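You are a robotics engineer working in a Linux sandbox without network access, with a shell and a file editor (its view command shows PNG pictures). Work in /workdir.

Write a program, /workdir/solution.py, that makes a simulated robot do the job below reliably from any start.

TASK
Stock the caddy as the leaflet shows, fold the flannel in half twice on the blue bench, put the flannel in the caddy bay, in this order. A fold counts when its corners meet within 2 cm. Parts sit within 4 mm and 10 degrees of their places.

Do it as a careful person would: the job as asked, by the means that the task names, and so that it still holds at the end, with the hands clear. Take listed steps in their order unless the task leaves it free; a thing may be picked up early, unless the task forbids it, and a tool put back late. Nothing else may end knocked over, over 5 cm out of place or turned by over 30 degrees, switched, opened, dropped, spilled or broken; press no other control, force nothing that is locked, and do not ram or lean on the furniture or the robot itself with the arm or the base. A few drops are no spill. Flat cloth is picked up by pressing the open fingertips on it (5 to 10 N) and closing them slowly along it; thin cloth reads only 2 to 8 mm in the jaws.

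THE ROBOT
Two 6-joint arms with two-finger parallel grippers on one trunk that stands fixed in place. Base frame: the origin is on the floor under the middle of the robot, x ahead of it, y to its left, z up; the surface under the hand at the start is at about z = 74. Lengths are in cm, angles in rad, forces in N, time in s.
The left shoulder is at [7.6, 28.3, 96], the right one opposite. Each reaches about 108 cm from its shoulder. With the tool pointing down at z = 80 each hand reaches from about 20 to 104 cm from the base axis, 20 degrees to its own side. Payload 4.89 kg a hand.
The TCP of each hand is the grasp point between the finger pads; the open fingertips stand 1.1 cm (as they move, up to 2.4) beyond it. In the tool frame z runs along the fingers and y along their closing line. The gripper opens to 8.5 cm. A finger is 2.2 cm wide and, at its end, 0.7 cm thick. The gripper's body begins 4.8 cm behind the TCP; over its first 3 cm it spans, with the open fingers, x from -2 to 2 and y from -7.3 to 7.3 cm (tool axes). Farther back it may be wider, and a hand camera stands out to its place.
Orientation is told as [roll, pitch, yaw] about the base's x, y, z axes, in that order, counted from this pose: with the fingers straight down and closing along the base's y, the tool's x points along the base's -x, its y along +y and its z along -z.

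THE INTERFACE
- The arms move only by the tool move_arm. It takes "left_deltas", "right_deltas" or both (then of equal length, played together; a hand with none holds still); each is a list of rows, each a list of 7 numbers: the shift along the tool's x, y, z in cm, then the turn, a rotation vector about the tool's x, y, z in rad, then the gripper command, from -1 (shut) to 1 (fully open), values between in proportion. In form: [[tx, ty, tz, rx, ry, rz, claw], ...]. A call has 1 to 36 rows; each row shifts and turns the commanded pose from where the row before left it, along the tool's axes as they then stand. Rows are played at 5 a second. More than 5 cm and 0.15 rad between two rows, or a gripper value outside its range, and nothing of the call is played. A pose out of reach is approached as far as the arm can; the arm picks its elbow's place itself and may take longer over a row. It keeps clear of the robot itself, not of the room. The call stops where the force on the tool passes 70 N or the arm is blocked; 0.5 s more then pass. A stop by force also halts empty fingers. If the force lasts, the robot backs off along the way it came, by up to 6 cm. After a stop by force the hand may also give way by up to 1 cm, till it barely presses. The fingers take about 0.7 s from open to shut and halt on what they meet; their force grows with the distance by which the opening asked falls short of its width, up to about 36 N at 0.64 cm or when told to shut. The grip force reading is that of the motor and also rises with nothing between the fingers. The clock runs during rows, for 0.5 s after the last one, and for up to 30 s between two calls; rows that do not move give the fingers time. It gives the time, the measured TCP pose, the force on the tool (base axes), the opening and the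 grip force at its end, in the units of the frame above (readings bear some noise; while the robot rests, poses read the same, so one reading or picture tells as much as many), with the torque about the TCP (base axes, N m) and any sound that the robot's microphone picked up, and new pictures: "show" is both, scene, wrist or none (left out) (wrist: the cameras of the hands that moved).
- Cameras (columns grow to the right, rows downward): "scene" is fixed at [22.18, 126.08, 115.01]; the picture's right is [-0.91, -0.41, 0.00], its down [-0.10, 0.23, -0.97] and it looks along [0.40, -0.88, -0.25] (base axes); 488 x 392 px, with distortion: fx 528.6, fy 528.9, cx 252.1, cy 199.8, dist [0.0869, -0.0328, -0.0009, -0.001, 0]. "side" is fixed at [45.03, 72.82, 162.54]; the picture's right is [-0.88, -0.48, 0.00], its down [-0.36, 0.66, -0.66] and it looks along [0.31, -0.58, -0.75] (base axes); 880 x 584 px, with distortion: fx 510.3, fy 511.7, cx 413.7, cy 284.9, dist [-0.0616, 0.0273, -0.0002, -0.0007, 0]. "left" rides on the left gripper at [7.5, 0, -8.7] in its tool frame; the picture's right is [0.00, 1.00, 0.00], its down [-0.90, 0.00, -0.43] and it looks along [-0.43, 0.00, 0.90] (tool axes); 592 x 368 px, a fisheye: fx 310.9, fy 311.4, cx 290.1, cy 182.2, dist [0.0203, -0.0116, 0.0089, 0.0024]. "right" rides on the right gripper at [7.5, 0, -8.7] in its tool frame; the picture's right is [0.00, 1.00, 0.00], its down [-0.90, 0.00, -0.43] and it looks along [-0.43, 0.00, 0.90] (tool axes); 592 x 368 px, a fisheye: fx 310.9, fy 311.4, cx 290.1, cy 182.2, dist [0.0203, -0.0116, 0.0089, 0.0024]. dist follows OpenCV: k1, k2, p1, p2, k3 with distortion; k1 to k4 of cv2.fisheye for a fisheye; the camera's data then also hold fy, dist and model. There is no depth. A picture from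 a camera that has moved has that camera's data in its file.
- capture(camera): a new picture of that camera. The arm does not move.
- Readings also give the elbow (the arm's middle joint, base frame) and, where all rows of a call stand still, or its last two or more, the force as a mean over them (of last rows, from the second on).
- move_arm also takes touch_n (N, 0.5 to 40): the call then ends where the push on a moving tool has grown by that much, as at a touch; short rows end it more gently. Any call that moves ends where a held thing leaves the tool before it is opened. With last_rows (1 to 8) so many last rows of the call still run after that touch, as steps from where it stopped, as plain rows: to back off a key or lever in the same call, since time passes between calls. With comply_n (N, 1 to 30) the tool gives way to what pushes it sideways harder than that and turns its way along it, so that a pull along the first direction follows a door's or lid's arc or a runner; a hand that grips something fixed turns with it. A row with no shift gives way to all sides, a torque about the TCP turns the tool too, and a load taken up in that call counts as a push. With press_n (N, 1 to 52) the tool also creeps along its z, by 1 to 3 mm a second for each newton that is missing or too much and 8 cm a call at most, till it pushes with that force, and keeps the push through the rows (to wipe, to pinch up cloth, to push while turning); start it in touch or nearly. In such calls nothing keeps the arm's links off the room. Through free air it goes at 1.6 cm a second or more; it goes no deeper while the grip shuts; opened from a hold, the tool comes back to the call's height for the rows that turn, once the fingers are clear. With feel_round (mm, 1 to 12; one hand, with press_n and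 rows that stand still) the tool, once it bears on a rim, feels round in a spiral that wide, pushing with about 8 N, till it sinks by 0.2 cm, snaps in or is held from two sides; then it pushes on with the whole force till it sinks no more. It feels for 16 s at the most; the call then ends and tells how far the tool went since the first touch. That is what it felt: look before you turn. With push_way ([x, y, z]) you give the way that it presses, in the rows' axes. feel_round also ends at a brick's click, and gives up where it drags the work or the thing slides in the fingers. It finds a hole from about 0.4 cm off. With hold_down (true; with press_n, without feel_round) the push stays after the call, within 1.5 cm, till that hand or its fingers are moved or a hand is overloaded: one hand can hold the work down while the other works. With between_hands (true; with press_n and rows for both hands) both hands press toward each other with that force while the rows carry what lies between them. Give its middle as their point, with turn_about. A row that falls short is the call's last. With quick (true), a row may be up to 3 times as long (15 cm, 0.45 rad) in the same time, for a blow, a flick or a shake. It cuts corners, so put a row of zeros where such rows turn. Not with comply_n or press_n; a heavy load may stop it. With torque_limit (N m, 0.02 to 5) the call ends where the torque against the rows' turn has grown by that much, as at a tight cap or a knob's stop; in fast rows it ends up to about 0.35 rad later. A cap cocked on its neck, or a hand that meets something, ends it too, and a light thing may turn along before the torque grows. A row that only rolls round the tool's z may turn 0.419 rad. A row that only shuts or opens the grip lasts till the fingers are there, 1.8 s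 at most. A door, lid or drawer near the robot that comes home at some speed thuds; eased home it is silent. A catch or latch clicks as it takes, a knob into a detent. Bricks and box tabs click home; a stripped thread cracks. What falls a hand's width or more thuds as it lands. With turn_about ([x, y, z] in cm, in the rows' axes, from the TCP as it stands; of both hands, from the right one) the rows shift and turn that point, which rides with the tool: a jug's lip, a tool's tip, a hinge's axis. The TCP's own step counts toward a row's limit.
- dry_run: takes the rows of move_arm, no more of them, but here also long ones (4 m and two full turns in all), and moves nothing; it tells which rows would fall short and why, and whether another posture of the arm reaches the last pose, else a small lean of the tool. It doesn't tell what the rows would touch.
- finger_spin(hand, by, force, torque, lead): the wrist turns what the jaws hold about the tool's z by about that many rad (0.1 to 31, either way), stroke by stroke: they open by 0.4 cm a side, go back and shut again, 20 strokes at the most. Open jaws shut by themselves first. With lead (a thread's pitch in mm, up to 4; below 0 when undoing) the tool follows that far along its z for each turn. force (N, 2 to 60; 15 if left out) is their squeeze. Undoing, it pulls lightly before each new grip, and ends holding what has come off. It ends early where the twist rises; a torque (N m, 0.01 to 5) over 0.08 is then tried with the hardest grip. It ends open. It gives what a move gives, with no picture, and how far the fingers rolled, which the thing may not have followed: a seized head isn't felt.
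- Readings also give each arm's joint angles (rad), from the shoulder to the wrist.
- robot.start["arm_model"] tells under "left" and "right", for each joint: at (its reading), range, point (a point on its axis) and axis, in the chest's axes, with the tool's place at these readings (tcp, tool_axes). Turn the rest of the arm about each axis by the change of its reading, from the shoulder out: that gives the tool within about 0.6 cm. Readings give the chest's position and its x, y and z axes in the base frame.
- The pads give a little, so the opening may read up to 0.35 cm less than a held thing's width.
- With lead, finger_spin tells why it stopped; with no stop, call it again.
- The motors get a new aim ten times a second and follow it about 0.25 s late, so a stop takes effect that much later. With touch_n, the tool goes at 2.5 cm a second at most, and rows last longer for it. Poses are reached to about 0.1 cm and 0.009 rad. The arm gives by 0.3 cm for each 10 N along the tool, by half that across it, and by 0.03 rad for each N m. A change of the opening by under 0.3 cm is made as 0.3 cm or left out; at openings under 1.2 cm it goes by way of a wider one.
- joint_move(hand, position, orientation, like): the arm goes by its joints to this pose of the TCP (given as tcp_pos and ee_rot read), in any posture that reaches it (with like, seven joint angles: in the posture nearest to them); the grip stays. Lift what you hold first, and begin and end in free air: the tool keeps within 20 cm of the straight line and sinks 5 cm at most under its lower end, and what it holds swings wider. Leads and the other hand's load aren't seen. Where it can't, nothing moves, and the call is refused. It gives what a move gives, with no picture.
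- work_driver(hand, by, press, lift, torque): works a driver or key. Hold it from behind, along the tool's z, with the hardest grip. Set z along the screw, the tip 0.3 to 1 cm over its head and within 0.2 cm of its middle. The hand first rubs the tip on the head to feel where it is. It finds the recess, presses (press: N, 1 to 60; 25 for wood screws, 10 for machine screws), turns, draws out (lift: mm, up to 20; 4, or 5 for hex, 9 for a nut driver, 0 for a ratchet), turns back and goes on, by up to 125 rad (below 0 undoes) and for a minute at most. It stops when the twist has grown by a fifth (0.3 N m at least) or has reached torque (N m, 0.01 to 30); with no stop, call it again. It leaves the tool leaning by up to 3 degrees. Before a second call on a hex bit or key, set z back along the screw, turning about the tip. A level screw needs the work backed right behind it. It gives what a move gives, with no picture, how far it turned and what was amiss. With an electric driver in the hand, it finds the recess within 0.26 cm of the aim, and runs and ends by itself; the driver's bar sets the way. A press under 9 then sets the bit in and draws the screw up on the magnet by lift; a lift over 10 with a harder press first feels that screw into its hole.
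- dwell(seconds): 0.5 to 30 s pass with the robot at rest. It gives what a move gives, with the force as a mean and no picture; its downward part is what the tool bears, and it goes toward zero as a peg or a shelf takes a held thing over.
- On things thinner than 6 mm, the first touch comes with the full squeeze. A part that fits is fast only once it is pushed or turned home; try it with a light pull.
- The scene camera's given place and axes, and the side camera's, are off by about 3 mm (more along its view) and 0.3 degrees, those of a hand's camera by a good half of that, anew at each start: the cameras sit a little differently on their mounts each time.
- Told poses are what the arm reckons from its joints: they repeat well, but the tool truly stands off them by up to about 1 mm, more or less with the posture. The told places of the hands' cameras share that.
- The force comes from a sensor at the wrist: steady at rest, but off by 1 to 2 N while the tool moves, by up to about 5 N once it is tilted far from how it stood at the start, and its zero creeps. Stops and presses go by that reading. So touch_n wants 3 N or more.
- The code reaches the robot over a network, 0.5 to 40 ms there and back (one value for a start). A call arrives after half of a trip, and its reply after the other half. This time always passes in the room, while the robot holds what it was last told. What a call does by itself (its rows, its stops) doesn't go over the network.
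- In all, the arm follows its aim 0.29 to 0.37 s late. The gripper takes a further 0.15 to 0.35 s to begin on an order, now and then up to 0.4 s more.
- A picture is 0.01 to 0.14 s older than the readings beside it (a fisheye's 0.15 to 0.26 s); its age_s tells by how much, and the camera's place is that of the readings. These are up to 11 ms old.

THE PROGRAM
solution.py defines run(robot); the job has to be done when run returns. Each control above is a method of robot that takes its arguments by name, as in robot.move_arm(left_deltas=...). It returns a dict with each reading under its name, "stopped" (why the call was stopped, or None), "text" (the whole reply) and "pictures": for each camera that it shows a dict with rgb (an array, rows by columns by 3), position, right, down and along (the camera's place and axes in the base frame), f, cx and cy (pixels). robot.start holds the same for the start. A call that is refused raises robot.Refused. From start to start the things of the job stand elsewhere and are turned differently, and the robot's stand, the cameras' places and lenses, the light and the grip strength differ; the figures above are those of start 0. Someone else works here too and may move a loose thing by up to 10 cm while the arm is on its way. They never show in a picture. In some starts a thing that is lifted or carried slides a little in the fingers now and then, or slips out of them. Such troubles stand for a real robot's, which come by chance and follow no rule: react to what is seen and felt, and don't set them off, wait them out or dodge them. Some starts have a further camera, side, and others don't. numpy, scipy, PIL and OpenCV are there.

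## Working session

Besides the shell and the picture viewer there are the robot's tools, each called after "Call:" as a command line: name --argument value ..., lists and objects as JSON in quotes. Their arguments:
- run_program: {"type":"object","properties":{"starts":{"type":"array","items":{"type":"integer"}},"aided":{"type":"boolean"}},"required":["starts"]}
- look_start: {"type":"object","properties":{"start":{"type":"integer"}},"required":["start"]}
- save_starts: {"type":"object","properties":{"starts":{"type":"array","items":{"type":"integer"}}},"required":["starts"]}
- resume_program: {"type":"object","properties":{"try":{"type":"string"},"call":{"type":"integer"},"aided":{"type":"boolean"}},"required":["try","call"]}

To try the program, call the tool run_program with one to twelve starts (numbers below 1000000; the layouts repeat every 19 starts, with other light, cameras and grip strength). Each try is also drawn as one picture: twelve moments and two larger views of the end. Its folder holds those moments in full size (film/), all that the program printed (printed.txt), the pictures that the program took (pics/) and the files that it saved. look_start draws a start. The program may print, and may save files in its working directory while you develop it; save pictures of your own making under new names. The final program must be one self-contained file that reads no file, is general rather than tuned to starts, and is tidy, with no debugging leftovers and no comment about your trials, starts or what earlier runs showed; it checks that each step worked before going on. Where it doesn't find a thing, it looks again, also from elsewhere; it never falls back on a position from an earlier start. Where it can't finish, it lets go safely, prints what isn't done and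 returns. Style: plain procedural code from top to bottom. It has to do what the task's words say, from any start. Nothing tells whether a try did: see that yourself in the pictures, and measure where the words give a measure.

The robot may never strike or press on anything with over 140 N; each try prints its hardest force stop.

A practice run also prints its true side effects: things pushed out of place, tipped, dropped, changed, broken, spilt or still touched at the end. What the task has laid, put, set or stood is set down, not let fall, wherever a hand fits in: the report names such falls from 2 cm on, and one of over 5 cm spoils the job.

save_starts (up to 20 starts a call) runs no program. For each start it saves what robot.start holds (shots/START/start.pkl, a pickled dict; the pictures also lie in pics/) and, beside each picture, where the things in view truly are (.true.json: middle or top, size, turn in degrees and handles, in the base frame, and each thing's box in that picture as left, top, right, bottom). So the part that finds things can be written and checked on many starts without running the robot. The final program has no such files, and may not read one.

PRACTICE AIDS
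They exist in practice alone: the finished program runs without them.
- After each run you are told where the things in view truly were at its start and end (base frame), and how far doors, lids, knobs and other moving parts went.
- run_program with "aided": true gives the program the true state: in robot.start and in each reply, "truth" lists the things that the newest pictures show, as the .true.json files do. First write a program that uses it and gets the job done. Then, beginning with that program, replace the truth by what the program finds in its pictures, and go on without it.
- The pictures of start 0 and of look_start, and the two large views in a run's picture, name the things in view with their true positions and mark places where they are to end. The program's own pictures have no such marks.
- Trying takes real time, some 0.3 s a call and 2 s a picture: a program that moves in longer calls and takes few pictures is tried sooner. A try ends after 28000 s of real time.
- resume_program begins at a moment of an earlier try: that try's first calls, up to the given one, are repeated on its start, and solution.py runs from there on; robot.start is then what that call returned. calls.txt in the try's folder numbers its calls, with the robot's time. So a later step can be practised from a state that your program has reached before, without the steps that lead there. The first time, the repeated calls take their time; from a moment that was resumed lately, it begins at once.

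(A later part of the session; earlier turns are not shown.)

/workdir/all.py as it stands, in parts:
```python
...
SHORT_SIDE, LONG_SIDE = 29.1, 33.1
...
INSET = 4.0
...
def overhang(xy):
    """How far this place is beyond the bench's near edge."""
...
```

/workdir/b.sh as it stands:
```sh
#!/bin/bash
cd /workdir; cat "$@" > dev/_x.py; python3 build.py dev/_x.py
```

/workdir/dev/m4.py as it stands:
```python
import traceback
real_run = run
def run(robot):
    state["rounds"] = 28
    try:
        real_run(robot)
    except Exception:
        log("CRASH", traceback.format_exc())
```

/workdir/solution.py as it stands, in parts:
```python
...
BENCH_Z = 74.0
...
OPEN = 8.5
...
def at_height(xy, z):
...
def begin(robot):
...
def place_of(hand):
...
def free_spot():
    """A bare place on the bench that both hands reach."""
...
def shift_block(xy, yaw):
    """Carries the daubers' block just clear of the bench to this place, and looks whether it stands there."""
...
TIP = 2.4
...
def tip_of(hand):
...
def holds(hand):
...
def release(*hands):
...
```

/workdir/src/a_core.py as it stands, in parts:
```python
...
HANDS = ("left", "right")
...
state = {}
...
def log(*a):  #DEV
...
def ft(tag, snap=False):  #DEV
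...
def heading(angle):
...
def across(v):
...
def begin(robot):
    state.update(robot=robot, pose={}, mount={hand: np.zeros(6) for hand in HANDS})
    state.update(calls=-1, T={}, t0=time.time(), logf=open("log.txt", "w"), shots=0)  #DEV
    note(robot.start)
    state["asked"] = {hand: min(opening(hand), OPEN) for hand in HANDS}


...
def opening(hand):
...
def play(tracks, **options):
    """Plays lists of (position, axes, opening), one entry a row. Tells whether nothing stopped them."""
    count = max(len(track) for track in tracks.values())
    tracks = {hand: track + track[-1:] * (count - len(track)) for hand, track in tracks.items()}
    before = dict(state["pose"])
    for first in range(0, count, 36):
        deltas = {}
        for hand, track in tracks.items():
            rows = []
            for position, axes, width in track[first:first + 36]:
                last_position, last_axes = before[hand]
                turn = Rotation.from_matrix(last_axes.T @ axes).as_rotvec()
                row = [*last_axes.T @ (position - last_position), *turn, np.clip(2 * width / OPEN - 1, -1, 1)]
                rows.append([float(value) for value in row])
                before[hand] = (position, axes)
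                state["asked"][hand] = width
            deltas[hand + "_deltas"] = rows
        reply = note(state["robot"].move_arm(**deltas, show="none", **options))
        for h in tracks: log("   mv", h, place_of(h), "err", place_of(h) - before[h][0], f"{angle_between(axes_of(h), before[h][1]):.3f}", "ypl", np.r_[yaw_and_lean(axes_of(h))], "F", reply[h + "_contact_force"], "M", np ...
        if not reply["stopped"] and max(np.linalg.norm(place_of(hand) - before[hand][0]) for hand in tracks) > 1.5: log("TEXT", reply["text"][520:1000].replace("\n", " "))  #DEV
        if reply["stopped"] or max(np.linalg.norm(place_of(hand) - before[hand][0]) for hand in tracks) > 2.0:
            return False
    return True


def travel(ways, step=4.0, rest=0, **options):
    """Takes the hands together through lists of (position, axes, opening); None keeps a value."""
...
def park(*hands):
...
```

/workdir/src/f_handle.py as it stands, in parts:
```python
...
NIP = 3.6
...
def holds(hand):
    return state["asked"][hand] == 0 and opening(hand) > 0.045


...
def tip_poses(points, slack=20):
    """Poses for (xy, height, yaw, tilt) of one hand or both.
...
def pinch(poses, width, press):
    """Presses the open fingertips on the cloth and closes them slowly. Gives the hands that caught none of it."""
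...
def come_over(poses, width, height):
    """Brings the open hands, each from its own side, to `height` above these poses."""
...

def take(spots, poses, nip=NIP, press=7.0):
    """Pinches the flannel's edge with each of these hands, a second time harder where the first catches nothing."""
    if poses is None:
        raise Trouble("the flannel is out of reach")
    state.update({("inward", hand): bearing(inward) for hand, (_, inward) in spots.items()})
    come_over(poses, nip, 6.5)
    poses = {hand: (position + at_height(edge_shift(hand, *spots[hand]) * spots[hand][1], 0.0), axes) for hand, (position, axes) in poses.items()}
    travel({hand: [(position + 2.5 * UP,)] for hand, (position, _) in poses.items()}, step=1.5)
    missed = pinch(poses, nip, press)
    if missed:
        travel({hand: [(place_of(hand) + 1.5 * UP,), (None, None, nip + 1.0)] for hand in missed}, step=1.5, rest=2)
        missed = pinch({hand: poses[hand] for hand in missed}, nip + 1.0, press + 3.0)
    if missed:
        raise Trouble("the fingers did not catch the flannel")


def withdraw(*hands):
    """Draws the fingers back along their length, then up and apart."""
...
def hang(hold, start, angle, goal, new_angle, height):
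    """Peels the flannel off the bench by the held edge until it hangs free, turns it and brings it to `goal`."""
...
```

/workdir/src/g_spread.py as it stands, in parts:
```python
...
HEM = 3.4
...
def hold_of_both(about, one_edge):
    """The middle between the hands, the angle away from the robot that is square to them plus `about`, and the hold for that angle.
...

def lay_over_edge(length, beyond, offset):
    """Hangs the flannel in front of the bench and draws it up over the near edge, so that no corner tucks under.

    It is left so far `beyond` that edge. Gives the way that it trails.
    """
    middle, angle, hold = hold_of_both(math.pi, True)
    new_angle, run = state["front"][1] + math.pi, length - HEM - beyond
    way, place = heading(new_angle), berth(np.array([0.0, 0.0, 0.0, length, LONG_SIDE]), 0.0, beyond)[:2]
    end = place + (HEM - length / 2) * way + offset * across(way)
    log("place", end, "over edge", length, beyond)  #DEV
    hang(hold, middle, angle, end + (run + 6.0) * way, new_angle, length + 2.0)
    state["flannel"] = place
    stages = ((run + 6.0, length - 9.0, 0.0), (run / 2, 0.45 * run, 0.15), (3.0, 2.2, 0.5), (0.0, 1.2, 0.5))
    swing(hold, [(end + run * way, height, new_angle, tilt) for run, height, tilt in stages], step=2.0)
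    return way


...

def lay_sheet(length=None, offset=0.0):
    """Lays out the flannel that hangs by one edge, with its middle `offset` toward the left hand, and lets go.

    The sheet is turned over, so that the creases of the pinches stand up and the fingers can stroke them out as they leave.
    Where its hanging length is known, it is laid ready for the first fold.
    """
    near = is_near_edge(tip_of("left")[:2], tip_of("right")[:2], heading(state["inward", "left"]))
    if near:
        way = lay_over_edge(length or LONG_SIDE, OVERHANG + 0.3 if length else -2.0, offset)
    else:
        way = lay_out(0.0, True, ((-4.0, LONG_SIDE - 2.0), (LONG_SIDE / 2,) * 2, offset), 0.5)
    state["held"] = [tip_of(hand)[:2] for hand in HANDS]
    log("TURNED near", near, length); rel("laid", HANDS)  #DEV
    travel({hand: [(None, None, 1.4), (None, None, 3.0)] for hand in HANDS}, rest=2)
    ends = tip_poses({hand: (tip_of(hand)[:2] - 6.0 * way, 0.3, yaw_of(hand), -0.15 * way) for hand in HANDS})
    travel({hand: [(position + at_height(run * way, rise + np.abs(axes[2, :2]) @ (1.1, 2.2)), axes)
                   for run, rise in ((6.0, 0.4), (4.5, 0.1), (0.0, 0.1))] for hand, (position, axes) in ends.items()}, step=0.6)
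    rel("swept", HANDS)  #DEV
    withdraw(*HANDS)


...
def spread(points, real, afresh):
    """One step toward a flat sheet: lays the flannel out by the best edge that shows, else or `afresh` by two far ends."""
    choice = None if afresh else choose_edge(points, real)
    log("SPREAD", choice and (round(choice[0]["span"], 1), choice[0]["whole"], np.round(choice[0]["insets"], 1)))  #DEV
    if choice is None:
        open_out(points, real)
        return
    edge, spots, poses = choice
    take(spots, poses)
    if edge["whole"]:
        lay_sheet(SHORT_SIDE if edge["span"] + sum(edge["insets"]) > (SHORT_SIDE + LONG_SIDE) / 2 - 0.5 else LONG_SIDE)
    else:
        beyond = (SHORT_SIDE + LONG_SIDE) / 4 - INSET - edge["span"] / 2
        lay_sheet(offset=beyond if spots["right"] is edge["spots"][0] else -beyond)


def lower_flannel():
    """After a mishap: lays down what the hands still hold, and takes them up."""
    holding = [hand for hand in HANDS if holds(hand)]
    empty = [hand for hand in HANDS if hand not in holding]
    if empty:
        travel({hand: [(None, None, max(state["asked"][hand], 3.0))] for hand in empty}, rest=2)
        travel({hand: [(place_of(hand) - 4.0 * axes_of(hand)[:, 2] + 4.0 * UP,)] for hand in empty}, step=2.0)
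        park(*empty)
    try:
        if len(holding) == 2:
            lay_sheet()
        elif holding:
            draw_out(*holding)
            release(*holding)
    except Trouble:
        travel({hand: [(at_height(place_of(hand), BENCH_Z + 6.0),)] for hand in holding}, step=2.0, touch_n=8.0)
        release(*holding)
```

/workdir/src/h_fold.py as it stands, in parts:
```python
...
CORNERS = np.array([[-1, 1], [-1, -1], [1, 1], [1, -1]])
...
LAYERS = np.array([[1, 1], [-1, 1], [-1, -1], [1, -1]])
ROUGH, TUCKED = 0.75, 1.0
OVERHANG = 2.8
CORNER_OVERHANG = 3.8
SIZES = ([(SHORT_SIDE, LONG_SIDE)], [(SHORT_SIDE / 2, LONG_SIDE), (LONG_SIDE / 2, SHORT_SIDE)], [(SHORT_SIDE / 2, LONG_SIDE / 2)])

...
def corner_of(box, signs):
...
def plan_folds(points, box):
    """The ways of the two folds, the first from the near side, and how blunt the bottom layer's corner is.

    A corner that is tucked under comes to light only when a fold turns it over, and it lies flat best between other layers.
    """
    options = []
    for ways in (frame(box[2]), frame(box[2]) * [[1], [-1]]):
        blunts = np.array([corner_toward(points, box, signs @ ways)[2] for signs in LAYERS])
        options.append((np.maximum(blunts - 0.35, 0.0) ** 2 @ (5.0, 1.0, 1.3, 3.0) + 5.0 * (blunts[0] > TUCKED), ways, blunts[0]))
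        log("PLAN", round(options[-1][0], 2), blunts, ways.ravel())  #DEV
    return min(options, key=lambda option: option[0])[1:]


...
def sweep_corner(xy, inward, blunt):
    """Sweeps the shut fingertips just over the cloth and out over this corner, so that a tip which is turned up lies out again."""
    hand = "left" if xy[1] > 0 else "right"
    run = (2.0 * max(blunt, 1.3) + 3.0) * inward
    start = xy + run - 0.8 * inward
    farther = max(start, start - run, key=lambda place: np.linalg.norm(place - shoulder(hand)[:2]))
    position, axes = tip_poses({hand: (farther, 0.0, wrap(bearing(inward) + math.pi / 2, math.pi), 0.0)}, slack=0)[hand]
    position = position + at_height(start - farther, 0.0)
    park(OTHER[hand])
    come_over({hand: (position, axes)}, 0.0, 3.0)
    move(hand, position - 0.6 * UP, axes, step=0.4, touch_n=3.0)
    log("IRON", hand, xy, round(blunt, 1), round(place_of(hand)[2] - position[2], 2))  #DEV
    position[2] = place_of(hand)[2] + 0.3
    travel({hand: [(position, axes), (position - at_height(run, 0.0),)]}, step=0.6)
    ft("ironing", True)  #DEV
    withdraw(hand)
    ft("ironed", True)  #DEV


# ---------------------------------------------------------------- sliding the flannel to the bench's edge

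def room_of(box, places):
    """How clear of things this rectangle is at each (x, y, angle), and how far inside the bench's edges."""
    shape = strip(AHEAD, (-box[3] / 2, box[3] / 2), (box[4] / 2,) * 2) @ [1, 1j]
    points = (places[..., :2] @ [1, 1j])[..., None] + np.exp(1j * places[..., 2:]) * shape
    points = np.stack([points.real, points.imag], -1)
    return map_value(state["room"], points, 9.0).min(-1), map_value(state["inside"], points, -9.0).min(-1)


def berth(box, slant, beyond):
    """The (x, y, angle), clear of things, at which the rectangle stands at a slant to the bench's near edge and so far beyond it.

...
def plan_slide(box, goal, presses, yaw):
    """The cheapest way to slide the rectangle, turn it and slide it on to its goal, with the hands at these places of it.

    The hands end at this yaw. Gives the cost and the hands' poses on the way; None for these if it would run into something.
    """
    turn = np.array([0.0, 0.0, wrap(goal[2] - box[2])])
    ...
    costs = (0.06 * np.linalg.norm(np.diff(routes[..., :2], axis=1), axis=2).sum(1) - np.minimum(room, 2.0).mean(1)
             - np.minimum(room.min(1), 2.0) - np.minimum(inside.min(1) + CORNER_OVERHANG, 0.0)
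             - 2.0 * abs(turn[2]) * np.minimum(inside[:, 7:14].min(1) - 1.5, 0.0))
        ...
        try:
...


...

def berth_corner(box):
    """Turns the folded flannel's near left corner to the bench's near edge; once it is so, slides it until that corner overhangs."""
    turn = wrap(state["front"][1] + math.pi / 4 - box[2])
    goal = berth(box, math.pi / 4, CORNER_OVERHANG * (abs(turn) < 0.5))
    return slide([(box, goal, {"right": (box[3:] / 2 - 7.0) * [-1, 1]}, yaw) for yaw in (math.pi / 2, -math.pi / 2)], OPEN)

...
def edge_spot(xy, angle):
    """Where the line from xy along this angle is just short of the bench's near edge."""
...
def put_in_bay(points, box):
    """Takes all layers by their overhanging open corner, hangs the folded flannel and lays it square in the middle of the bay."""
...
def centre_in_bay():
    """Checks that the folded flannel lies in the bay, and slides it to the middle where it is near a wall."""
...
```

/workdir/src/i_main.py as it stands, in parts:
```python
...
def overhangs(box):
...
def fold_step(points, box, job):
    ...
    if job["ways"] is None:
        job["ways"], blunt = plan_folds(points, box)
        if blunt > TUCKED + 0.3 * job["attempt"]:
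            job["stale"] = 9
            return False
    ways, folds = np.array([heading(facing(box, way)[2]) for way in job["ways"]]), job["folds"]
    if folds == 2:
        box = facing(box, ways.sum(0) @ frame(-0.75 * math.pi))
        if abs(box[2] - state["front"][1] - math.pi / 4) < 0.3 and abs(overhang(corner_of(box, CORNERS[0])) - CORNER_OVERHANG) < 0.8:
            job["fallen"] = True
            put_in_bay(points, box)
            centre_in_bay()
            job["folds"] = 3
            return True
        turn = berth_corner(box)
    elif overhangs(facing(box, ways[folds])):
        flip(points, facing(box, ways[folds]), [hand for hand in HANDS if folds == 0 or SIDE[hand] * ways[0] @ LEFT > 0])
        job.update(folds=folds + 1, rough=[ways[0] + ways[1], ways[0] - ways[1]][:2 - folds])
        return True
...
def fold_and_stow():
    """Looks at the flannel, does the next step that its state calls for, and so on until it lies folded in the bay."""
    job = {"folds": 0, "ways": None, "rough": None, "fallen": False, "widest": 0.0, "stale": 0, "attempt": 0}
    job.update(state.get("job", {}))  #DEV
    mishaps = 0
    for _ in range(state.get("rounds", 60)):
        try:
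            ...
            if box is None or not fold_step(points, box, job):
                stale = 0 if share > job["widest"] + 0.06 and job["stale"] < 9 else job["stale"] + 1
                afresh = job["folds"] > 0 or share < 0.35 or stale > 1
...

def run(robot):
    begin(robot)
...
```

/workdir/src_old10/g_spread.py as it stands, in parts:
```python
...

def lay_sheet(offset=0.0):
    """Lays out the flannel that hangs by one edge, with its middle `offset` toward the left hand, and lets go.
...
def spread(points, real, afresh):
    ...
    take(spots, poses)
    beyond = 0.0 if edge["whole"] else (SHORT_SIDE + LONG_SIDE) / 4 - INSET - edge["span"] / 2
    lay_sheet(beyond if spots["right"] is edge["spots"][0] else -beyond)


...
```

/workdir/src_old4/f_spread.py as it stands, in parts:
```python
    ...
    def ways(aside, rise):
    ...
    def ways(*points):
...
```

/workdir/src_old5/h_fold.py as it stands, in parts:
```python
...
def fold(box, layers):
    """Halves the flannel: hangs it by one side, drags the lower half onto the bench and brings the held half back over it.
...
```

```bash
cd /workdir; python3 - <<'EOF'
import re
def sub(path, old, new):
    s=open(path).read(); assert s.count(old)==1,(path,old,s.count(old)); open(path,'w').write(s.replace(old,new))
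g='src/g_spread.py'
sub(g,'''def lay_over_edge(length, beyond, offset):
    """Hangs the flannel in front of the bench and draws it up over the near edge, so that no corner tucks under.

    It is left so far `beyond` that edge. Gives the way that it trails.
    """
    middle, angle, hold = hold_of_both(math.pi, True)
    new_angle, run = state["front"][1] + math.pi, length - HEM - beyond
    way, place = heading(new_angle), berth(np.array([0.0, 0.0, 0.0, length, LONG_SIDE]), 0.0, beyond)[:2]
    end = place + (HEM - length / 2) * way + offset * across(way)
    log("place", end, "over edge", length, beyond)  #DEV
    hang(hold, middle, angle, end + (run + 6.0) * way, new_angle, length + 2.0)
    state["flannel"] = place
    stages = ((run + 6.0, length - 9.0, 0.0),''','''def lay_over_edge(offset):
    """Hangs the flannel in front of the bench and draws it up over the near edge, so that no corner tucks under. Gives the way that it trails."""
    middle, angle, hold = hold_of_both(math.pi, True)
    new_angle, run = state["front"][1] + math.pi, LONG_SIDE - HEM + 2.0
    way, place = heading(new_angle), berth(np.array([0.0, 0.0, 0.0, LONG_SIDE, LONG_SIDE]), 0.0, -2.0)[:2]
    end = place + (HEM - LONG_SIDE / 2) * way + offset * across(way)
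    log("place", end, "over edge")  #DEV
    hang(hold, middle, angle, end + (run + 6.0) * way, new_angle, LONG_SIDE + 2.0)
    state["flannel"] = place
    stages = ((run + 6.0, LONG_SIDE - 9.0, 0.0),''')
sub(g,'def lay_sheet(length=None, offset=0.0):','def lay_sheet(offset=0.0):')
sub(g,'''    Where its hanging length is known, it is laid ready for the first fold.
''','')
sub(g,'lay_over_edge(length or LONG_SIDE, OVERHANG + 0.3 if length else -2.0, offset)','lay_over_edge(offset)')
sub(g,'log("TURNED near", near, length)','log("TURNED near", near)')
sub(g,'''    if edge["whole"]:
        lay_sheet(SHORT_SIDE if edge["span"] + sum(edge["insets"]) > (SHORT_SIDE + LONG_SIDE) / 2 - 0.5 else LONG_SIDE)
    else:
        beyond = (SHORT_SIDE + LONG_SIDE) / 4 - INSET - edge["span"] / 2
        lay_sheet(offset=beyond if spots["right"] is edge["spots"][0] else -beyond)
''','''    beyond = 0.0 if edge["whole"] else (SHORT_SIDE + LONG_SIDE) / 4 - INSET - edge["span"] / 2
    lay_sheet(beyond if spots["right"] is edge["spots"][0] else -beyond)
''')
f='src/f_handle.py'
sub(f,'return state["asked"][hand] == 0 and opening(hand) > 0.045','return state["asked"][hand] == 0 and opening(hand) > 0.045 and not state["lost"][hand]')
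sub(f,'def take(spots, poses, nip=NIP, press=7.0):','def take(spots, poses):')
sub(f,'come_over(poses, nip, 6.5)','come_over(poses, NIP, 6.5)')
sub(f,'missed = pinch(poses, nip, press)','missed = pinch(poses, NIP, 7.0)')
sub(f,'(None, None, nip + 1.0)]','(None, None, NIP + 1.0)]')
sub(f,'nip + 1.0, press + 3.0)','NIP + 1.0, 10.0)')
a='src/a_core.py'
sub(a,'state.update(robot=robot, pose={}, mount=','state.update(robot=robot, pose={}, lost=dict.fromkeys(HANDS, False), mount=')
sub(a,'''                state["asked"][hand] = width
''','''                state["asked"][hand] = width
                state["lost"][hand] &= bool(width == 0)
''')
sub(a,'''        if not reply["stopped"] and max(np.linalg''','''        for hand in tracks:
            state["lost"][hand] |= f"({hand} hand): the held thing left" in (reply["stopped"] or "")
        if not reply["stopped"] and max(np.linalg''')
h='src/h_fold.py'
sub(h,'''CORNER_OVERHANG = 3.8
''','''BEND_OVERHANG, GRIP_OVERHANG = 2.1, 3.8
''')
sub(h,'inside.min(1) + CORNER_OVERHANG','inside.min(1) + GRIP_OVERHANG')
sub(h,'''def berth_corner(box):
    """Turns the folded flannel's near left corner to the bench's near edge; once it is so, slides it until that corner overhangs."""''','''def berth_corner(box, beyond):
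    """Turns the folded flannel's near left corner to the bench's near edge; once it is so, slides it until that corner is so far beyond it."""''')
sub(h,'CORNER_OVERHANG * (abs(turn) < 0.5)','beyond * (abs(turn) < 0.5)')
sub(h,'''    ft("ironed", True)  #DEV
''','''    ft("ironed", True)  #DEV


def bend_tips(box):
    """Wipes the shut fingertips out over the folded flannel's open corner and down past the bench's edge, which bends standing tips back."""
    angle = box[2] - math.pi / 4
    edge, inward = edge_spot(corner_of(box, CORNERS[0]), angle), heading(angle)
    poses = [tip_poses({"right": (edge + run * inward, height, angle + math.pi / 2, 0.25 * inward)}, slack=0)["right"]
             for run, height in ((5.3, 0.95), (0.3, 0.95), (-0.6, 0.75), (-1.15, 0.2), (-1.3, -0.6), (-1.3, -1.5), (-4.5, -1.5))]
    park("left")
    come_over({"right": poses[0]}, 0.0, 3.0)
    travel({"right": poses}, step=0.6)
    withdraw("right")
    ft("bent", True)  #DEV
''')
sub(h,'ROUGH, TUCKED = 0.75, 1.0','''# How blunt a corner is when it is worth sweeping, and, layer by layer, when it is tucked under too far to fold with.
ROUGH, TUCKED = 0.75, np.array([1.0, 1.25, 1.25, 1.25])''')
sub(h,'''"""The ways of the two folds, the first from the near side, and how blunt the bottom layer's corner is.''','''"""The ways of the two folds, the first from the near side, and by how much the worst corner is too blunt.''')
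sub(h,'''        options.append((np.maximum(blunts - 0.35, 0.0) ** 2 @ (5.0, 1.0, 1.3, 3.0) + 5.0 * (blunts[0] > TUCKED), ways, blunts[0]))''',
'''        excess = (blunts - TUCKED).max()
        options.append((np.maximum(blunts - 0.35, 0.0) ** 2 @ (5.0, 1.0, 1.3, 3.0) + 5.0 * (excess > 0), ways, excess))''')
m='src/i_main.py'
sub(m,'''        job["ways"], blunt = plan_folds(points, box)
        if blunt > TUCKED + 0.3 * job["attempt"]:
            job["stale"] = 9
            return False
''','''        job["ways"], excess = plan_folds(points, box)
        if excess > 0.2 * job["attempt"]:
            return False
''')
sub(m,'''        if abs(box[2] - state["front"][1] - math.pi / 4) < 0.3 and abs(overhang(corner_of(box, CORNERS[0])) - CORNER_OVERHANG) < 0.8:
            job["fallen"] = True
            put_in_bay(points, box)
            centre_in_bay()
            job["folds"] = 3
            return True
        turn = berth_corner(box)
''','''        beyond = GRIP_OVERHANG if job["bent"] else BEND_OVERHANG
        if abs(box[2] - state["front"][1] - math.pi / 4) > 0.3 or abs(overhang(corner_of(box, CORNERS[0])) / beyond - 1) > 0.21:
            turn = berth_corner(box, beyond)
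        elif job["bent"]:
            job["fallen"] = True
            put_in_bay(points, box)
            centre_in_bay()
            job["folds"] = 3
            return True
        else:
            bend_tips(box)
            job["bent"] = True
            return True
''')
sub(m,'job.update(folds=folds + 1, rough=[ways[0] + ways[1], ways[0] - ways[1]][:2 - folds])','job.update(folds=folds + 1, bent=False, rough=[] if folds else [ways[0] + ways[1], ways[0] - ways[1]])')
sub(m,'''stale = 0 if share > job["widest"] + 0.06 and job["stale"] < 9 else job["stale"] + 1''','''stale = 0 if share > job["widest"] + 0.06 else job["stale"] + 1''')
sub(m,'"rough": None, "fallen"','"rough": None, "bent": False, "fallen"')
EOF
grep -n "CORNER_OVERHANG" src/*.py; cat src/d_stock.py | grep -v "#DEV"
```

```text
# ---------------------------------------------------------------- looking round

def survey():
    """Pictures of the whole bench from both hands. Keeps the maps of its top and of its bare part."""
    views = []
    for x, y, z in ((56.0, 27.0, 126.0), (72.0, 21.0, 120.0)):
        travel({hand: route(hand, *camera_pose([x, y * SIDE[hand], z]), BENCH_Z + 16, OPEN) for hand in HANDS}, step=4.8, rest=1)
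        views += [look(hand) for hand in HANDS]
    state["bare"] = bare_bench(views)
    state["top"] = filled_hull(largest(state["bare"]))
    if state["top"].sum() * CELL ** 2 < 2000:
        raise Trouble("the blue bench is not in sight")
    return views


def view_from_above(hand, xy, distance, yaw=None):
    """A picture with the fingers pointing at this place on the bench from that far."""
    away = outward(hand, xy)
    for lean in (0.0, 0.15, 0.3, 0.45, 0.6, 0.75):
        axes = tool_axes(bearing(away) if yaw is None else yaw, lean * away)
        position = at_height(xy, BENCH_Z) - distance * axes[:, 2]
        if spare_reach(hand, position, axes) > 1:
            travel({hand: route(hand, position, axes, min(position[2], BENCH_Z + 16), OPEN)}, step=4.8, rest=1)
            return look(hand)
    raise Trouble("a place on the bench is out of reach")


def hand_for(xy, swap):
    """The right hand where it reaches well, since it serves the caddy; with `swap` the other one, if it reaches."""
    spare = {hand: spare_reach(hand, at_height(xy, BENCH_Z + 14), tool_axes()) for hand in HANDS}
    hand = "right" if spare["right"] > min(2.0, spare["left"]) and xy[1] < 25.0 else "left"
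    return OTHER[hand] if swap and spare[OTHER[hand]] > 0 and SIDE[hand] * xy[1] < 30.0 else hand


def measure_caddy(views, empty):
    """Finds the caddy by its empty pockets. While all are empty, they also calibrate the right camera."""
    caddy = spot_caddy(views)
    if caddy is None:
        raise Trouble("the caddy is not in sight")
    park("left")
    close = []
    for turn, height in ((-1.3, 9.0), (0.0, 19.0), (0.0, 9.0), (1.55, 9.0)):
        yaw = wrap(caddy[2] + turn)
        position = from_caddy(caddy, (-11.5, 0.0)) + at_height(2.5 * heading(yaw), height)
        if spare_reach("right", position, tool_axes(yaw)) > 0:
            travel({"right": route("right", position, tool_axes(yaw), position[2], OPEN)}, step=4.8, rest=3)
            close.append(look("right"))
    if not close:
        raise Trouble("the caddy is out of reach")
    caddy = fit_caddy(close, caddy, empty, spans=(1.0, 0.6))[0]
    caddy, mount, agreeing = fit_caddy(close, caddy, empty, calibrate=len(empty) == len(POCKETS))
    if agreeing < 0.25 * len(rim_points(empty)[0]):
        raise Trouble("the caddy's pockets are not clear in the pictures")
    state["caddy"], state["mount"]["right"] = caddy, mount
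    note_things(state["bare"])


def caddy_map(margin):
    return (np.abs((MAP_XY - state["caddy"][:2]) @ frame(state["caddy"][2]).T) < CADDY_SIZE / 2 + margin).all(-1)


def block_map():
    if "block" not in state:
        return np.zeros(MAP_XY.shape[:2], bool)
    return (np.abs((MAP_XY - state["block"]["middle"][:2]) @ frame(state["block"]["yaw"]).T) < (4.9, 2.4)).all(-1)


def part_on_bench(view, name):
    """The part as this picture shows it on the bench, or None. Neither the block nor a drawing on the leaflet may pass for it."""
    allowed = (state["inside"] > -2.0) & ~caddy_map(-1.0) & (state["room"] > -3.0)
    return spot_part(view, name, allowed if name == "block" else allowed & ~block_map())


def spot_parts(views, names):
    """Notes where the pictures show these parts on the bench."""
    for name in names:
        found = [part for part in (part_on_bench(view, name) for view in views) if part]
        state["spotted"][name] = [part["middle"][:2] for part in sorted(found, key=lambda part: -part["match"])]


def find_part(name, swap=False):
    """Looks closely at the part where it was last seen, else seeks it anew. Gives the hand, the part and the picture."""
    for _ in range(3):
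        for _ in range(8):
            if not state["spotted"][name]:
                break
            xy = state["spotted"][name].pop(0)
            hand = "left" if name == "block" else hand_for(xy, swap)
            park(OTHER[hand])
            view = view_from_above(hand, xy, 16.0)
            part = part_on_bench(view, name)
            if part and part["match"] > 0.4:
                state["spotted"][name] = [part["middle"][:2]]
                if np.linalg.norm(part["middle"][:2] - xy) < 3:
                    return hand, part, view
        spot_parts(survey(), [name])
        note_things(state["bare"])
    raise Trouble(f"the {name} is not in sight")


# ---------------------------------------------------------------- handling the parts

# How far below the top the fingertips take an upright part, and the widths that the jaws meet along its x, y and z.
GRIPS = {"jar": (2.0, (4.4, 4.4, None)), "brush": (1.1, (None, 2.4, 3.8)), "eraser": (1.2, (4.8, 2.0, None)),
         "white dauber": (2.0, (2.4, 2.4, None)), "red dauber": (2.0, (2.4, 2.4, None)), "block": (1.4, (None, 4.5, None))}
CARRY = 8.0
TALLEST = 6.5
POCKET_DEPTH = 1.85


def clearance(view, part, points):
    """The least room round these points, from what the picture shows besides the part and the bench."""
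    key = ("room", part["name"])
    if key not in view:
        pixels = np.stack(np.mgrid[:view["rgb"].shape[0], :view["rgb"].shape[1]][::-1], -1)
        beyond = map_value(depth_inside(state["top"]), on_level(view, pixels, BENCH_Z)) < 0.7
        free = view["bench"] | beyond | ~view["seen"] | hull_mask(view, clouds_of(part["name"], part["middle"], part["axes"]), 5)
        free = cv2.morphologyEx(free.astype(np.uint8), cv2.MORPH_CLOSE, disc(2)) > 0
        view[key] = ndimage.distance_transform_edt(free) - ndimage.distance_transform_edt(~free)
    room = sample(view[key], project(view, points), 50.0)
    return (room * np.linalg.norm(points - view["position"], axis=1) / view["focal"][0]).min()


def turns_to_go(name, axes):
    """How many quarter turns in the jaws it takes to stand the part upright."""
    rise = abs(axes[2, 2]) if name == "eraser" else axes[2, 2]
    return 0 if rise > 0.9 else 2 if rise < -0.9 or (name == "brush" and abs(axes[2, 1]) > 0.9) else 1


def upright_grips(hand, part):
    """Ways to take an upright part from above: the tool's axes, the fingertips' place, the width, and how the part is to rest next."""
    depth, (lengthwise, crosswise, _) = GRIPS[part["name"]]
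    tips = part["middle"] + UP * (half_height(part["name"], UPRIGHT) - depth)
    if part["name"] in ROUND:
        ways = [(yaw, crosswise, True) for yaw in np.radians(np.arange(-120, 121, 15))]
    else:
        ways = [(wrap(part["yaw"] + turn), crosswise, lengthwise is None) for turn in (0, math.pi)]
        ways += [(wrap(part["yaw"] + turn), lengthwise, True) for turn in (-math.pi / 2, math.pi / 2) if lengthwise]
    for yaw, width, fits in ways:
        along = heading(yaw) * np.sign(heading(yaw) @ outward(hand, tips))
        for lean, aside in itertools.product((0.0, 0.15, 0.3, 0.45), (0.0, -2.0, 2.0) if width < 3 and part["name"] not in ROUND else (0.0,)):
            final = fits and hand == "right" and lean == aside == 0
            yield {"axes": tool_axes(yaw, lean * along), "tips": tips + at_height(aside * along, 0.0), "width": width,
                   "next": None if final else UPRIGHT, "merit": (1.2 if final else 0.5 * fits * (width < 3)) - 3 * lean - 0.3 * abs(aside)}


def lying_grips(hand, part):
    """Ways to take a fallen part: aslant, to give it a quarter turn toward upright, or from above, only to bring it into the open."""
    name, axes = part["name"], part["axes"]
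    for index, width in enumerate(GRIPS[name][1]):
        for hinge in (axes[:, index], -axes[:, index]) if width and abs(axes[2, index]) < 0.05 else ():
            turned = spin(hinge * math.pi / 2) @ axes
            if turns_to_go(name, turned) >= turns_to_go(name, axes):
                continue
            top = np.cross(UP, hinge)
            if name in ROUND:
                point = part["middle"] + (axes[:, 2] if turned[2, 2] > 0.9 else UP) * (half_height(name, UPRIGHT) - 1.0)
            else:
                point = part["middle"] + UP * min(half_height(name, axes) - 1.1, 3.0) + top * min(half_height(name, turned) - 0.8, 3.0)
            ways = [(0.6, 1, True), (0.95, -1, True), *itertools.product((0.0, -0.2, 0.2, -0.4, 0.4), (1, -1), (False,))]
            for slant, facing, turning in ways:
                tool = tool_axes(bearing(-facing * top), -slant * top[:2])
                depth = min(0.8, (point[2] - BENCH_Z - 0.25 - 1.1 * math.sin(abs(slant))) / math.cos(slant))
                crowding = overlap(arm_balls(hand, point - (2.2 - depth) * tool[:, 2], tool)[:-6], TALLEST) if turning else 0.0
                if depth > 0.2 * (name in ROUND):
                    yield {"axes": tool, "tips": point + depth * tool[:, 2], "width": width, "merit": 2.3 * turning - abs(slant) - 2 * crowding,
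                           "next": (UPRIGHT if turned[2, 2] > 0.9 else turned) if turning else axes}


def choose_grip(hand, part, view):
    """The grip in reach that has the most merit and room for the fingers."""
    best = (-math.inf, None)
    for grip in (upright_grips if part["rest"] is UPRIGHT else lying_grips)(hand, part):
        axes, width = grip["axes"], grip["width"]
        position = grip["tips"] - axes[:, 2] * tip_length(width)
        if min(spare_reach(hand, position + UP * rise, axes) for rise in (0, CARRY)) < 0.3:
            continue
        for spare in (2.0, 1.2):
            half = (width + spare) / 2
            fingers = box_points((-1.1, 0, 1.1), (-half - 0.9, -half, half, half + 0.9), (2.3, 1.0))
            room = min(clearance(view, part, position + fingers @ axes.T), 0.5)
            score = grip["merit"] + 3 * room + 0.2 * spare - 0.15 * abs(yaw_and_lean(axes)[0] - 0.2)
            if score > best[0]:
                best = (score, {**grip, "spare": spare})
    if best[1] is None:
        raise Trouble(f"the {part['name']} is out of reach")
    return best[1]


def pick_part(hand, part, grip, lift=CARRY):
    """Takes the part and lifts it. Gives how it sits in the hand."""
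    name, axes, width, spare = part["name"], grip["axes"], grip["width"], grip["spare"]
    depth = part["middle"][2] + half_height(name, part["axes"]) - grip["tips"][2]
    above = grip["tips"] - axes[:, 2] * tip_length(width) + UP * (depth + 3.5)
    travel({hand: route(hand, above, axes, BENCH_Z + 14, OPEN)}, rest=2)
    seen = fit_resting(look(hand), name, part["rest"], part["middle"][:2], part["yaw"], rounds=3)
    if seen["match"] < 0.3 or np.linalg.norm(seen["middle"] - part["middle"]) > 1.0:
        raise Trouble(f"the {name} is not where it was")
    any_yaw = name in ROUND and abs(part["axes"][2, 2]) > 0.9
    turn = spin(UP * (0.0 if any_yaw else seen["yaw"] - part["yaw"]))
    axes = turn @ axes
    position = seen["middle"] + turn @ (grip["tips"] - part["middle"]) - axes[:, 2] * tip_length(width)
    move(hand, position + UP * (depth + 1.5), axes, width + spare, rest=1)
    if not move(hand, position, axes, step=0.5, touch_n=6.0):
        raise Trouble(f"the fingers met something beside the {name}")
    settle(hand, position, axes)
    play({hand: [(*state["pose"][hand], opened) for opened in (width + spare / 2, width + 0.1, width - 0.4, 0.0, 0.0)]})
    held = {"name": name, "width": opening(hand), "middle": axes.T @ (seen["middle"] - place_of(hand)) * [1, 0, 1],
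            "axes": axes.T @ turn @ part["axes"]}
    if abs(opening(hand) - width + 0.1) > 0.5:
        move(hand, width=width + spare, rest=2)
        raise Trouble(f"the grip on the {name} failed")
    move(hand, position + UP * lift, step=2.5, rest=1)
    check_held(hand, held)
    return held


def carrying_pose(held, foot, part_axes):
    """The tool's pose that rests the held part on the point `foot`, turned as given."""
    axes = part_axes @ held["axes"].T
    return foot + UP * half_height(held["name"], part_axes) - axes @ held["middle"], axes


def check_held(hand, held):
    if abs(opening(hand) - held["width"]) > 0.5:
        state["spotted"][held["name"]] = [place_of(hand)[:2]]
        raise Trouble(f"the {held['name']} slipped out of the fingers")


def let_go(hand, held, spare):
    position, axes = state["pose"][hand]
    play({hand: [(position, axes, held["width"] + share * spare) for share in (0.5, 1.0, 1.0)]})
    move(hand, position + UP * 4.0, step=1.2)


def free_spot():
    """A bare place on the bench that both hands reach."""
    room = np.minimum(np.minimum(state["room"], state["inside"]), 10.0)
    for places in state["spotted"].values():
        for xy in places[:2]:
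            room = np.minimum(room, np.linalg.norm(MAP_XY - xy, axis=-1) - 1.5)
    far = np.max([np.linalg.norm(MAP_XY - shoulder(hand)[:2], axis=-1) for hand in HANDS], 0)
    score = room - 0.05 * far - 5 * np.maximum(far - 87, 0)
    return MAP_XY[np.unravel_index(score.argmax(), score.shape)]


def set_down(hand, held, rest):
    """Rests the held part in the open, turned so that it is easy to take again."""
    name, xy, options = held["name"], free_spot(), []
    for yaw in np.radians(np.arange(0, 360, 15)):
        part_axes = spin(yaw * UP) @ rest
        position, axes = carrying_pose(held, at_height(xy, BENCH_Z), part_axes)
        if min(spare_reach(hand, position + UP * rise, axes) for rise in (0, CARRY)) > 0.5:
            part = {"name": name, "middle": at_height(xy, BENCH_Z + half_height(name, rest)), "axes": part_axes}
            merits = [grip["merit"] for grip in lying_grips("right", part) if spare_reach("right", grip["tips"], grip["axes"]) > 3.0]
            options.append((max(merits, default=0.0) - 2 * overlap(arm_balls(hand, position, axes)[:-6], TALLEST)
                            - 0.2 * abs(yaw_and_lean(axes)[0] - yaw_of(hand)) - 0.2 * abs(yaw_and_lean(axes)[0]), position, axes))
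    if not options:
        raise Trouble(f"there is no place in reach for the {name}")
    _, position, axes = max(options, key=lambda option: option[0])
    state["spotted"][name] = [xy]
    height = max(position[2] + CARRY, place_of(hand)[2])
    travel({hand: [(at_height(place_of(hand), height),), (at_height(position, height), axes), (position + UP * 1.5,)]}, step=3.0, rest=1)
    check_held(hand, held)
    move(hand, position - UP * 0.6, axes, step=0.25, touch_n=3.0)
    if np.linalg.norm(place_of(hand) - position) > 2.0:
        raise Trouble(f"the {name} did not get down to the bench")
    let_go(hand, held, 2.0)


def insert(held, empty):
    """Sets the held part into its pocket, feeling round for it where it does not sink in at once."""
    name, caddy = held["name"], state["caddy"]
    askew = bearing((DOWN @ held["axes"])[:, 0])
    turn = math.pi / 2 * (name == "jar") if name in ROUND else wrap(math.pi / 2 - askew - 0.1, math.pi) + 0.1
    if name == "brush" and yaw_of("right") < caddy[2]:
        turn -= math.pi
    position, axes = carrying_pose(held, from_caddy(caddy, POCKETS[name][0]), spin((caddy[2] + turn + askew) * UP))
    watch = position + at_height(4.5 * heading(caddy[2] + turn), 5.5)
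    travel({"right": [(at_height(watch, max(watch[2], place_of("right")[2])), axes), (watch,)]}, step=3.0, rest=3)
    check_held("right", held)
    view = look("right")
    view["seen"] &= ~hull_mask(view, clouds_of(name, place_of("right") + axes @ held["middle"], axes @ held["axes"]), 12)
    caddy, _, agreeing = fit_caddy([view], caddy, empty)
    if agreeing < 15:
        state["caddy lost"] = True
        raise Trouble("the caddy is not where it was")
    foot = from_caddy(caddy, POCKETS[name][0])
    position, axes = carrying_pose(held, foot, spin((caddy[2] + turn + askew) * UP))
    travel({"right": [(position + UP * 5.5, axes), (position + UP * 1.2,)]}, step=2.0, rest=1)
    offsets = [np.zeros(2)] + [radius * heading(caddy[2] + turn + sixth * math.pi / 3) for radius in (0.16, 0.32) for sixth in (0, 3, 1, -1, 2, -2)]
    start = 0.4
    for offset in offsets:
        aim = position + at_height(offset, 0.0)
        if not move("right", aim + UP * start, axes, step=0.4, touch_n=6.0):
            start = place_of("right")[2] - position[2] + 0.4
        settle("right", aim + UP * start, axes)
        check_held("right", held)
        move("right", aim - UP * 2.4, axes, step=0.2, touch_n=4.0)
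        sunk = position[2] - place_of("right")[2]
        check_held("right", held)
        if sunk > 0.85:
            let_go("right", held, 0.9)
            return foot
        if sunk > 0.6:
            break
        start = max(start, 0.4 - sunk)
        move("right", aim + UP * start, step=0.5)
    raise Trouble(f"the {name} does not go into its pocket")


def press_home(name, foot):
    """Feels with the shut fingertips for the part's top, and presses it down where it stands proud."""
    top = foot + UP * (2 * half_height(name, UPRIGHT) - POCKET_DEPTH + tip_length(0.0))
    travel({"right": [(top + UP * 2.5, None, 0.0)]}, rest=3)
    for force in (4.0, 15.0):
        move("right", top - UP * 0.8, step=0.3, touch_n=force)
        proud = place_of("right")[2] - top[2]
        move("right", top + UP * 2.5, step=1.5)
        if proud < 0.2:
            break
    if abs(proud) > 0.3:
        raise Trouble(f"the {name} does not sit in its pocket")


def stock(name, empty):
    """Brings one part into its pocket, by way of the open bench where it has to be stood up or taken afresh."""
    failures = 0
    for _ in range(14):
        hand, held = "right", None
        try:
            if state.pop("caddy lost", False):
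                measure_caddy(survey(), empty)
            hand, part, view = find_part(name, swap=failures % 2 == 1 and failures > 1)
            grip = choose_grip(hand, part, view)
            held = pick_part(hand, part, grip)
            if grip["next"] is None:
                press_home(name, insert(held, empty))
                return
            set_down(hand, held, grip["next"])
            failures = 0
        except Trouble as trouble:
            failures += 1
            move(hand, at_height(place_of(hand), max(place_of(hand)[2], BENCH_Z + 14)), step=2.0)
            if held and state["asked"][hand] == 0 and abs(opening(hand) - held["width"]) < 0.5:
                set_down(hand, held, part["axes"])
            if failures > 5 or "sight" in str(trouble):
                raise
    raise Trouble(f"the {name} is not in the caddy")


def stock_caddy():
    views = survey()
    names = list(POCKETS)
    measure_caddy(views, names)
    state["spotted"] = {}
    spot_parts(views, ["block"])
    state["block"] = find_part("block")[1]
    spot_parts(views, names)
    for index, name in enumerate(names):
        stock(name, names[index:])
        del state["spotted"][name]


def shift_block(xy, yaw):
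    """Carries the daubers' block just clear of the bench to this place, and looks whether it stands there."""
    for _ in range(6):
        hand, block, view = find_part("block")
        state["block"], turn = block, wrap(yaw - block["yaw"], math.pi)
        if np.linalg.norm(block["middle"][:2] - xy) < 1.0 and abs(turn) < 0.1:
            return
        try:
            held = pick_part(hand, block, choose_grip(hand, block, view), 0.6)
            position, axes = carrying_pose(held, at_height(xy, BENCH_Z), spin(turn * UP) @ block["axes"])
            move(hand, position + 0.6 * UP, axes, step=2.0, rest=1)
            check_held(hand, held)
            move(hand, position - 0.6 * UP, step=0.25, touch_n=3.0)
            let_go(hand, held, 2.0)
            state["spotted"]["block"] = [xy]
        except Trouble:
            move(hand, width=OPEN, rest=3)
    raise Trouble("the block is not in its place")


def clear_block():
    """Makes room for the flannel: shifts the block to the left as far as the way is free."""
    survey()
    note_things(state["bare"])
    places = state["block"]["middle"][:2] + np.arange(27.0)[:, None] * LEFT
    ahead = places + 10.0 * LEFT
    free = np.minimum(map_value(state["room"], ahead), map_value(state["inside"], ahead)) > 4.0
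    shift_block(places[max(np.cumprod(free).sum() - 1, 0)] + 4.0 * free[0] * LEFT, state["block"]["yaw"])
```

```bash
cd /workdir; python3 - <<'EOF'
def sub(path, old, new):
    s=open(path).read(); assert s.count(old)==1,(path,old,s.count(old)); open(path,'w').write(s.replace(old,new))
m='src/i_main.py'
s=open(m).read()
i=s.index('def run(robot):')
s=s[:i]+'''def attempt(what, *steps):
    """Does these steps and tells whether they worked. Where one fails, lets go safely and prints what is not done."""
    try:
        for step in steps:
            step()
    except Exception as trouble:
        print(f"Not done: {what} ({trouble}).")
        import traceback; log("GAVEUP", trouble, traceback.format_exc())  #DEV
        let_go_safely()
        return False
    return True


def run(robot):
    begin(robot)
    if attempt("stocking the caddy, folding the flannel and putting it in the bay", stock_caddy):
        home = state["block"]
        attempt("folding the flannel and putting it in the bay", clear_block, find_flannel, find_front, fold_and_stow)
        attempt("putting the daubers' block back", lambda: shift_block(home["middle"][:2], home["yaw"]))
    park(*HANDS)
    ft("END", True)  #DEV
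'''
s=s.replace('''    for _ in range(state.get("rounds", 60)):''','''    for _ in range(60):
        if _ >= state.get("rounds", 60): break  #DEV''')
open(m,'w').write(s)
g='src/g_spread.py'
sub(g,'''def lower_flannel():''','''def let_go_safely():
    """Lowers whatever the hands still hold onto a bare part of the bench, and opens them."""
    holding = [hand for hand in HANDS if holds(hand)]
    if holding:
        park(*set(HANDS) - set(holding))
        shift = at_height(free_spot() - np.mean([tip_of(hand)[:2] for hand in holding], 0), 0.0)
        raised = {hand: at_height(place_of(hand), max(place_of(hand)[2], BENCH_Z + 14)) for hand in holding}
        travel({hand: [(raised[hand],), (raised[hand] + shift,)] for hand in holding}, step=2.5)
        travel({hand: [(at_height(place_of(hand), BENCH_Z + TIP + 0.5),)] for hand in holding}, step=0.5, touch_n=4.0)
        travel({hand: [(None, None, min(opening(hand) + 2.5, OPEN))] for hand in holding}, rest=3)
        withdraw(*holding)


def lower_flannel():''')
sub(g,'''        travel({hand: [(at_height(place_of(hand), BENCH_Z + 6.0),)] for hand in holding}, step=2.0, touch_n=8.0)
        release(*holding)
''','''        let_go_safely()
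''')
EOF
./b.sh dev/m4.py; python3 lint.py; rm -rf src_old12; cp -r src src_old12; sed -n '/^def fold_step/,/^def attempt/p' src/i_main.py; python3 -m pyflakes solution.py 2>&1 | head
```

```text
dups set() 2280
unused ['run']
dups set() 2192
def fold_step(points, box, job):
    """Does the next step with a flannel that lies flat or neatly folded. Tells whether there was one."""
    if job["rough"] is None:
        corners = [(way, *corner_toward(points, box, way)) for way in CORNERS @ frame(box[2])]
        if any(blunt > 3.0 for *_, blunt in corners):
            return False
        job["rough"] = [way for way, xy, _, blunt in corners if blunt > ROUGH and overhang(xy) < 0.0]
    if job["rough"]:
        for way in job["rough"]:
            sweep_corner(*corner_toward(points, box, way))
        job["rough"] = []
        return True
    if job["ways"] is None:
        job["ways"], excess = plan_folds(points, box)
        if excess > 0.2 * job["attempt"]:
            return False
    ways, folds = np.array([heading(facing(box, way)[2]) for way in job["ways"]]), job["folds"]
    if folds == 2:
        box = facing(box, ways.sum(0) @ frame(-0.75 * math.pi))
        beyond = GRIP_OVERHANG if job["bent"] else BEND_OVERHANG
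        if abs(box[2] - state["front"][1] - math.pi / 4) > 0.3 or abs(overhang(corner_of(box, CORNERS[0])) / beyond - 1) > 0.21:
            turn = berth_corner(box, beyond)
        elif job["bent"]:
            job["fallen"] = True
            put_in_bay(points, box)
            centre_in_bay()
            job["folds"] = 3
            return True
        else:
            bend_tips(box)
            job["bent"] = True
            return True
    elif overhangs(facing(box, ways[folds])):
        flip(points, facing(box, ways[folds]), [hand for hand in HANDS if folds == 0 or SIDE[hand] * ways[0] @ LEFT > 0])
        job.update(folds=folds + 1, bent=False, rough=[] if folds else [ways[0] + ways[1], ways[0] - ways[1]])
        return True
    else:
        turn = berth_side(facing(box, ways[folds]), folds)
    job["ways"] = ways @ frame(turn or 0.0)
    return turn is not None


def fold_and_stow():
    """Looks at the flannel, does the next step that its state calls for, and so on until it lies folded in the bay."""
    job = {"folds": 0, "ways": None, "rough": None, "bent": False, "fallen": False, "widest": 0.0, "stale": 0, "attempt": 0}
    job.update(state.get("job", {}))  #DEV
    mishaps = 0
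    for _ in range(60):
        if _ >= state.get("rounds", 60): break  #DEV
        try:
            if job["fallen"]:
                fetch_back()
            job["fallen"] = True
            points, real = overview()
            job["fallen"] = False
            state["job"] = job; keep("round")  #DEV
            share = cv2.contourArea(points.astype(np.float32)) / (SHORT_SIDE * LONG_SIDE)
            log("ROUND", _, "folds", job["folds"], "share", round(share, 2), "stale", job["stale"])  #DEV
            box = neat_box(points, job["folds"], 1.3)
            if box is None or not fold_step(points, box, job):
                stale = 0 if share > job["widest"] + 0.06 else job["stale"] + 1
                afresh = job["folds"] > 0 or share < 0.35 or stale > 1
                job.update(widest=0.0 if afresh else max(job["widest"], share), stale=0 if afresh else stale,
                           attempt=job["attempt"] + (job["ways"] is not None), folds=0, ways=None, rough=None)
                spread(points, real, afresh)
            if job["folds"] == 3:
                return
        except Trouble as trouble:
            log("TROUBLE", trouble); ft("trouble", True)  #DEV
            lower_flannel()
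            mishaps += 1
            if mishaps > 20:
                raise
    raise Trouble("the flannel is not folded")


def attempt(what, *steps):
python3.13: No module named pyflakes
```

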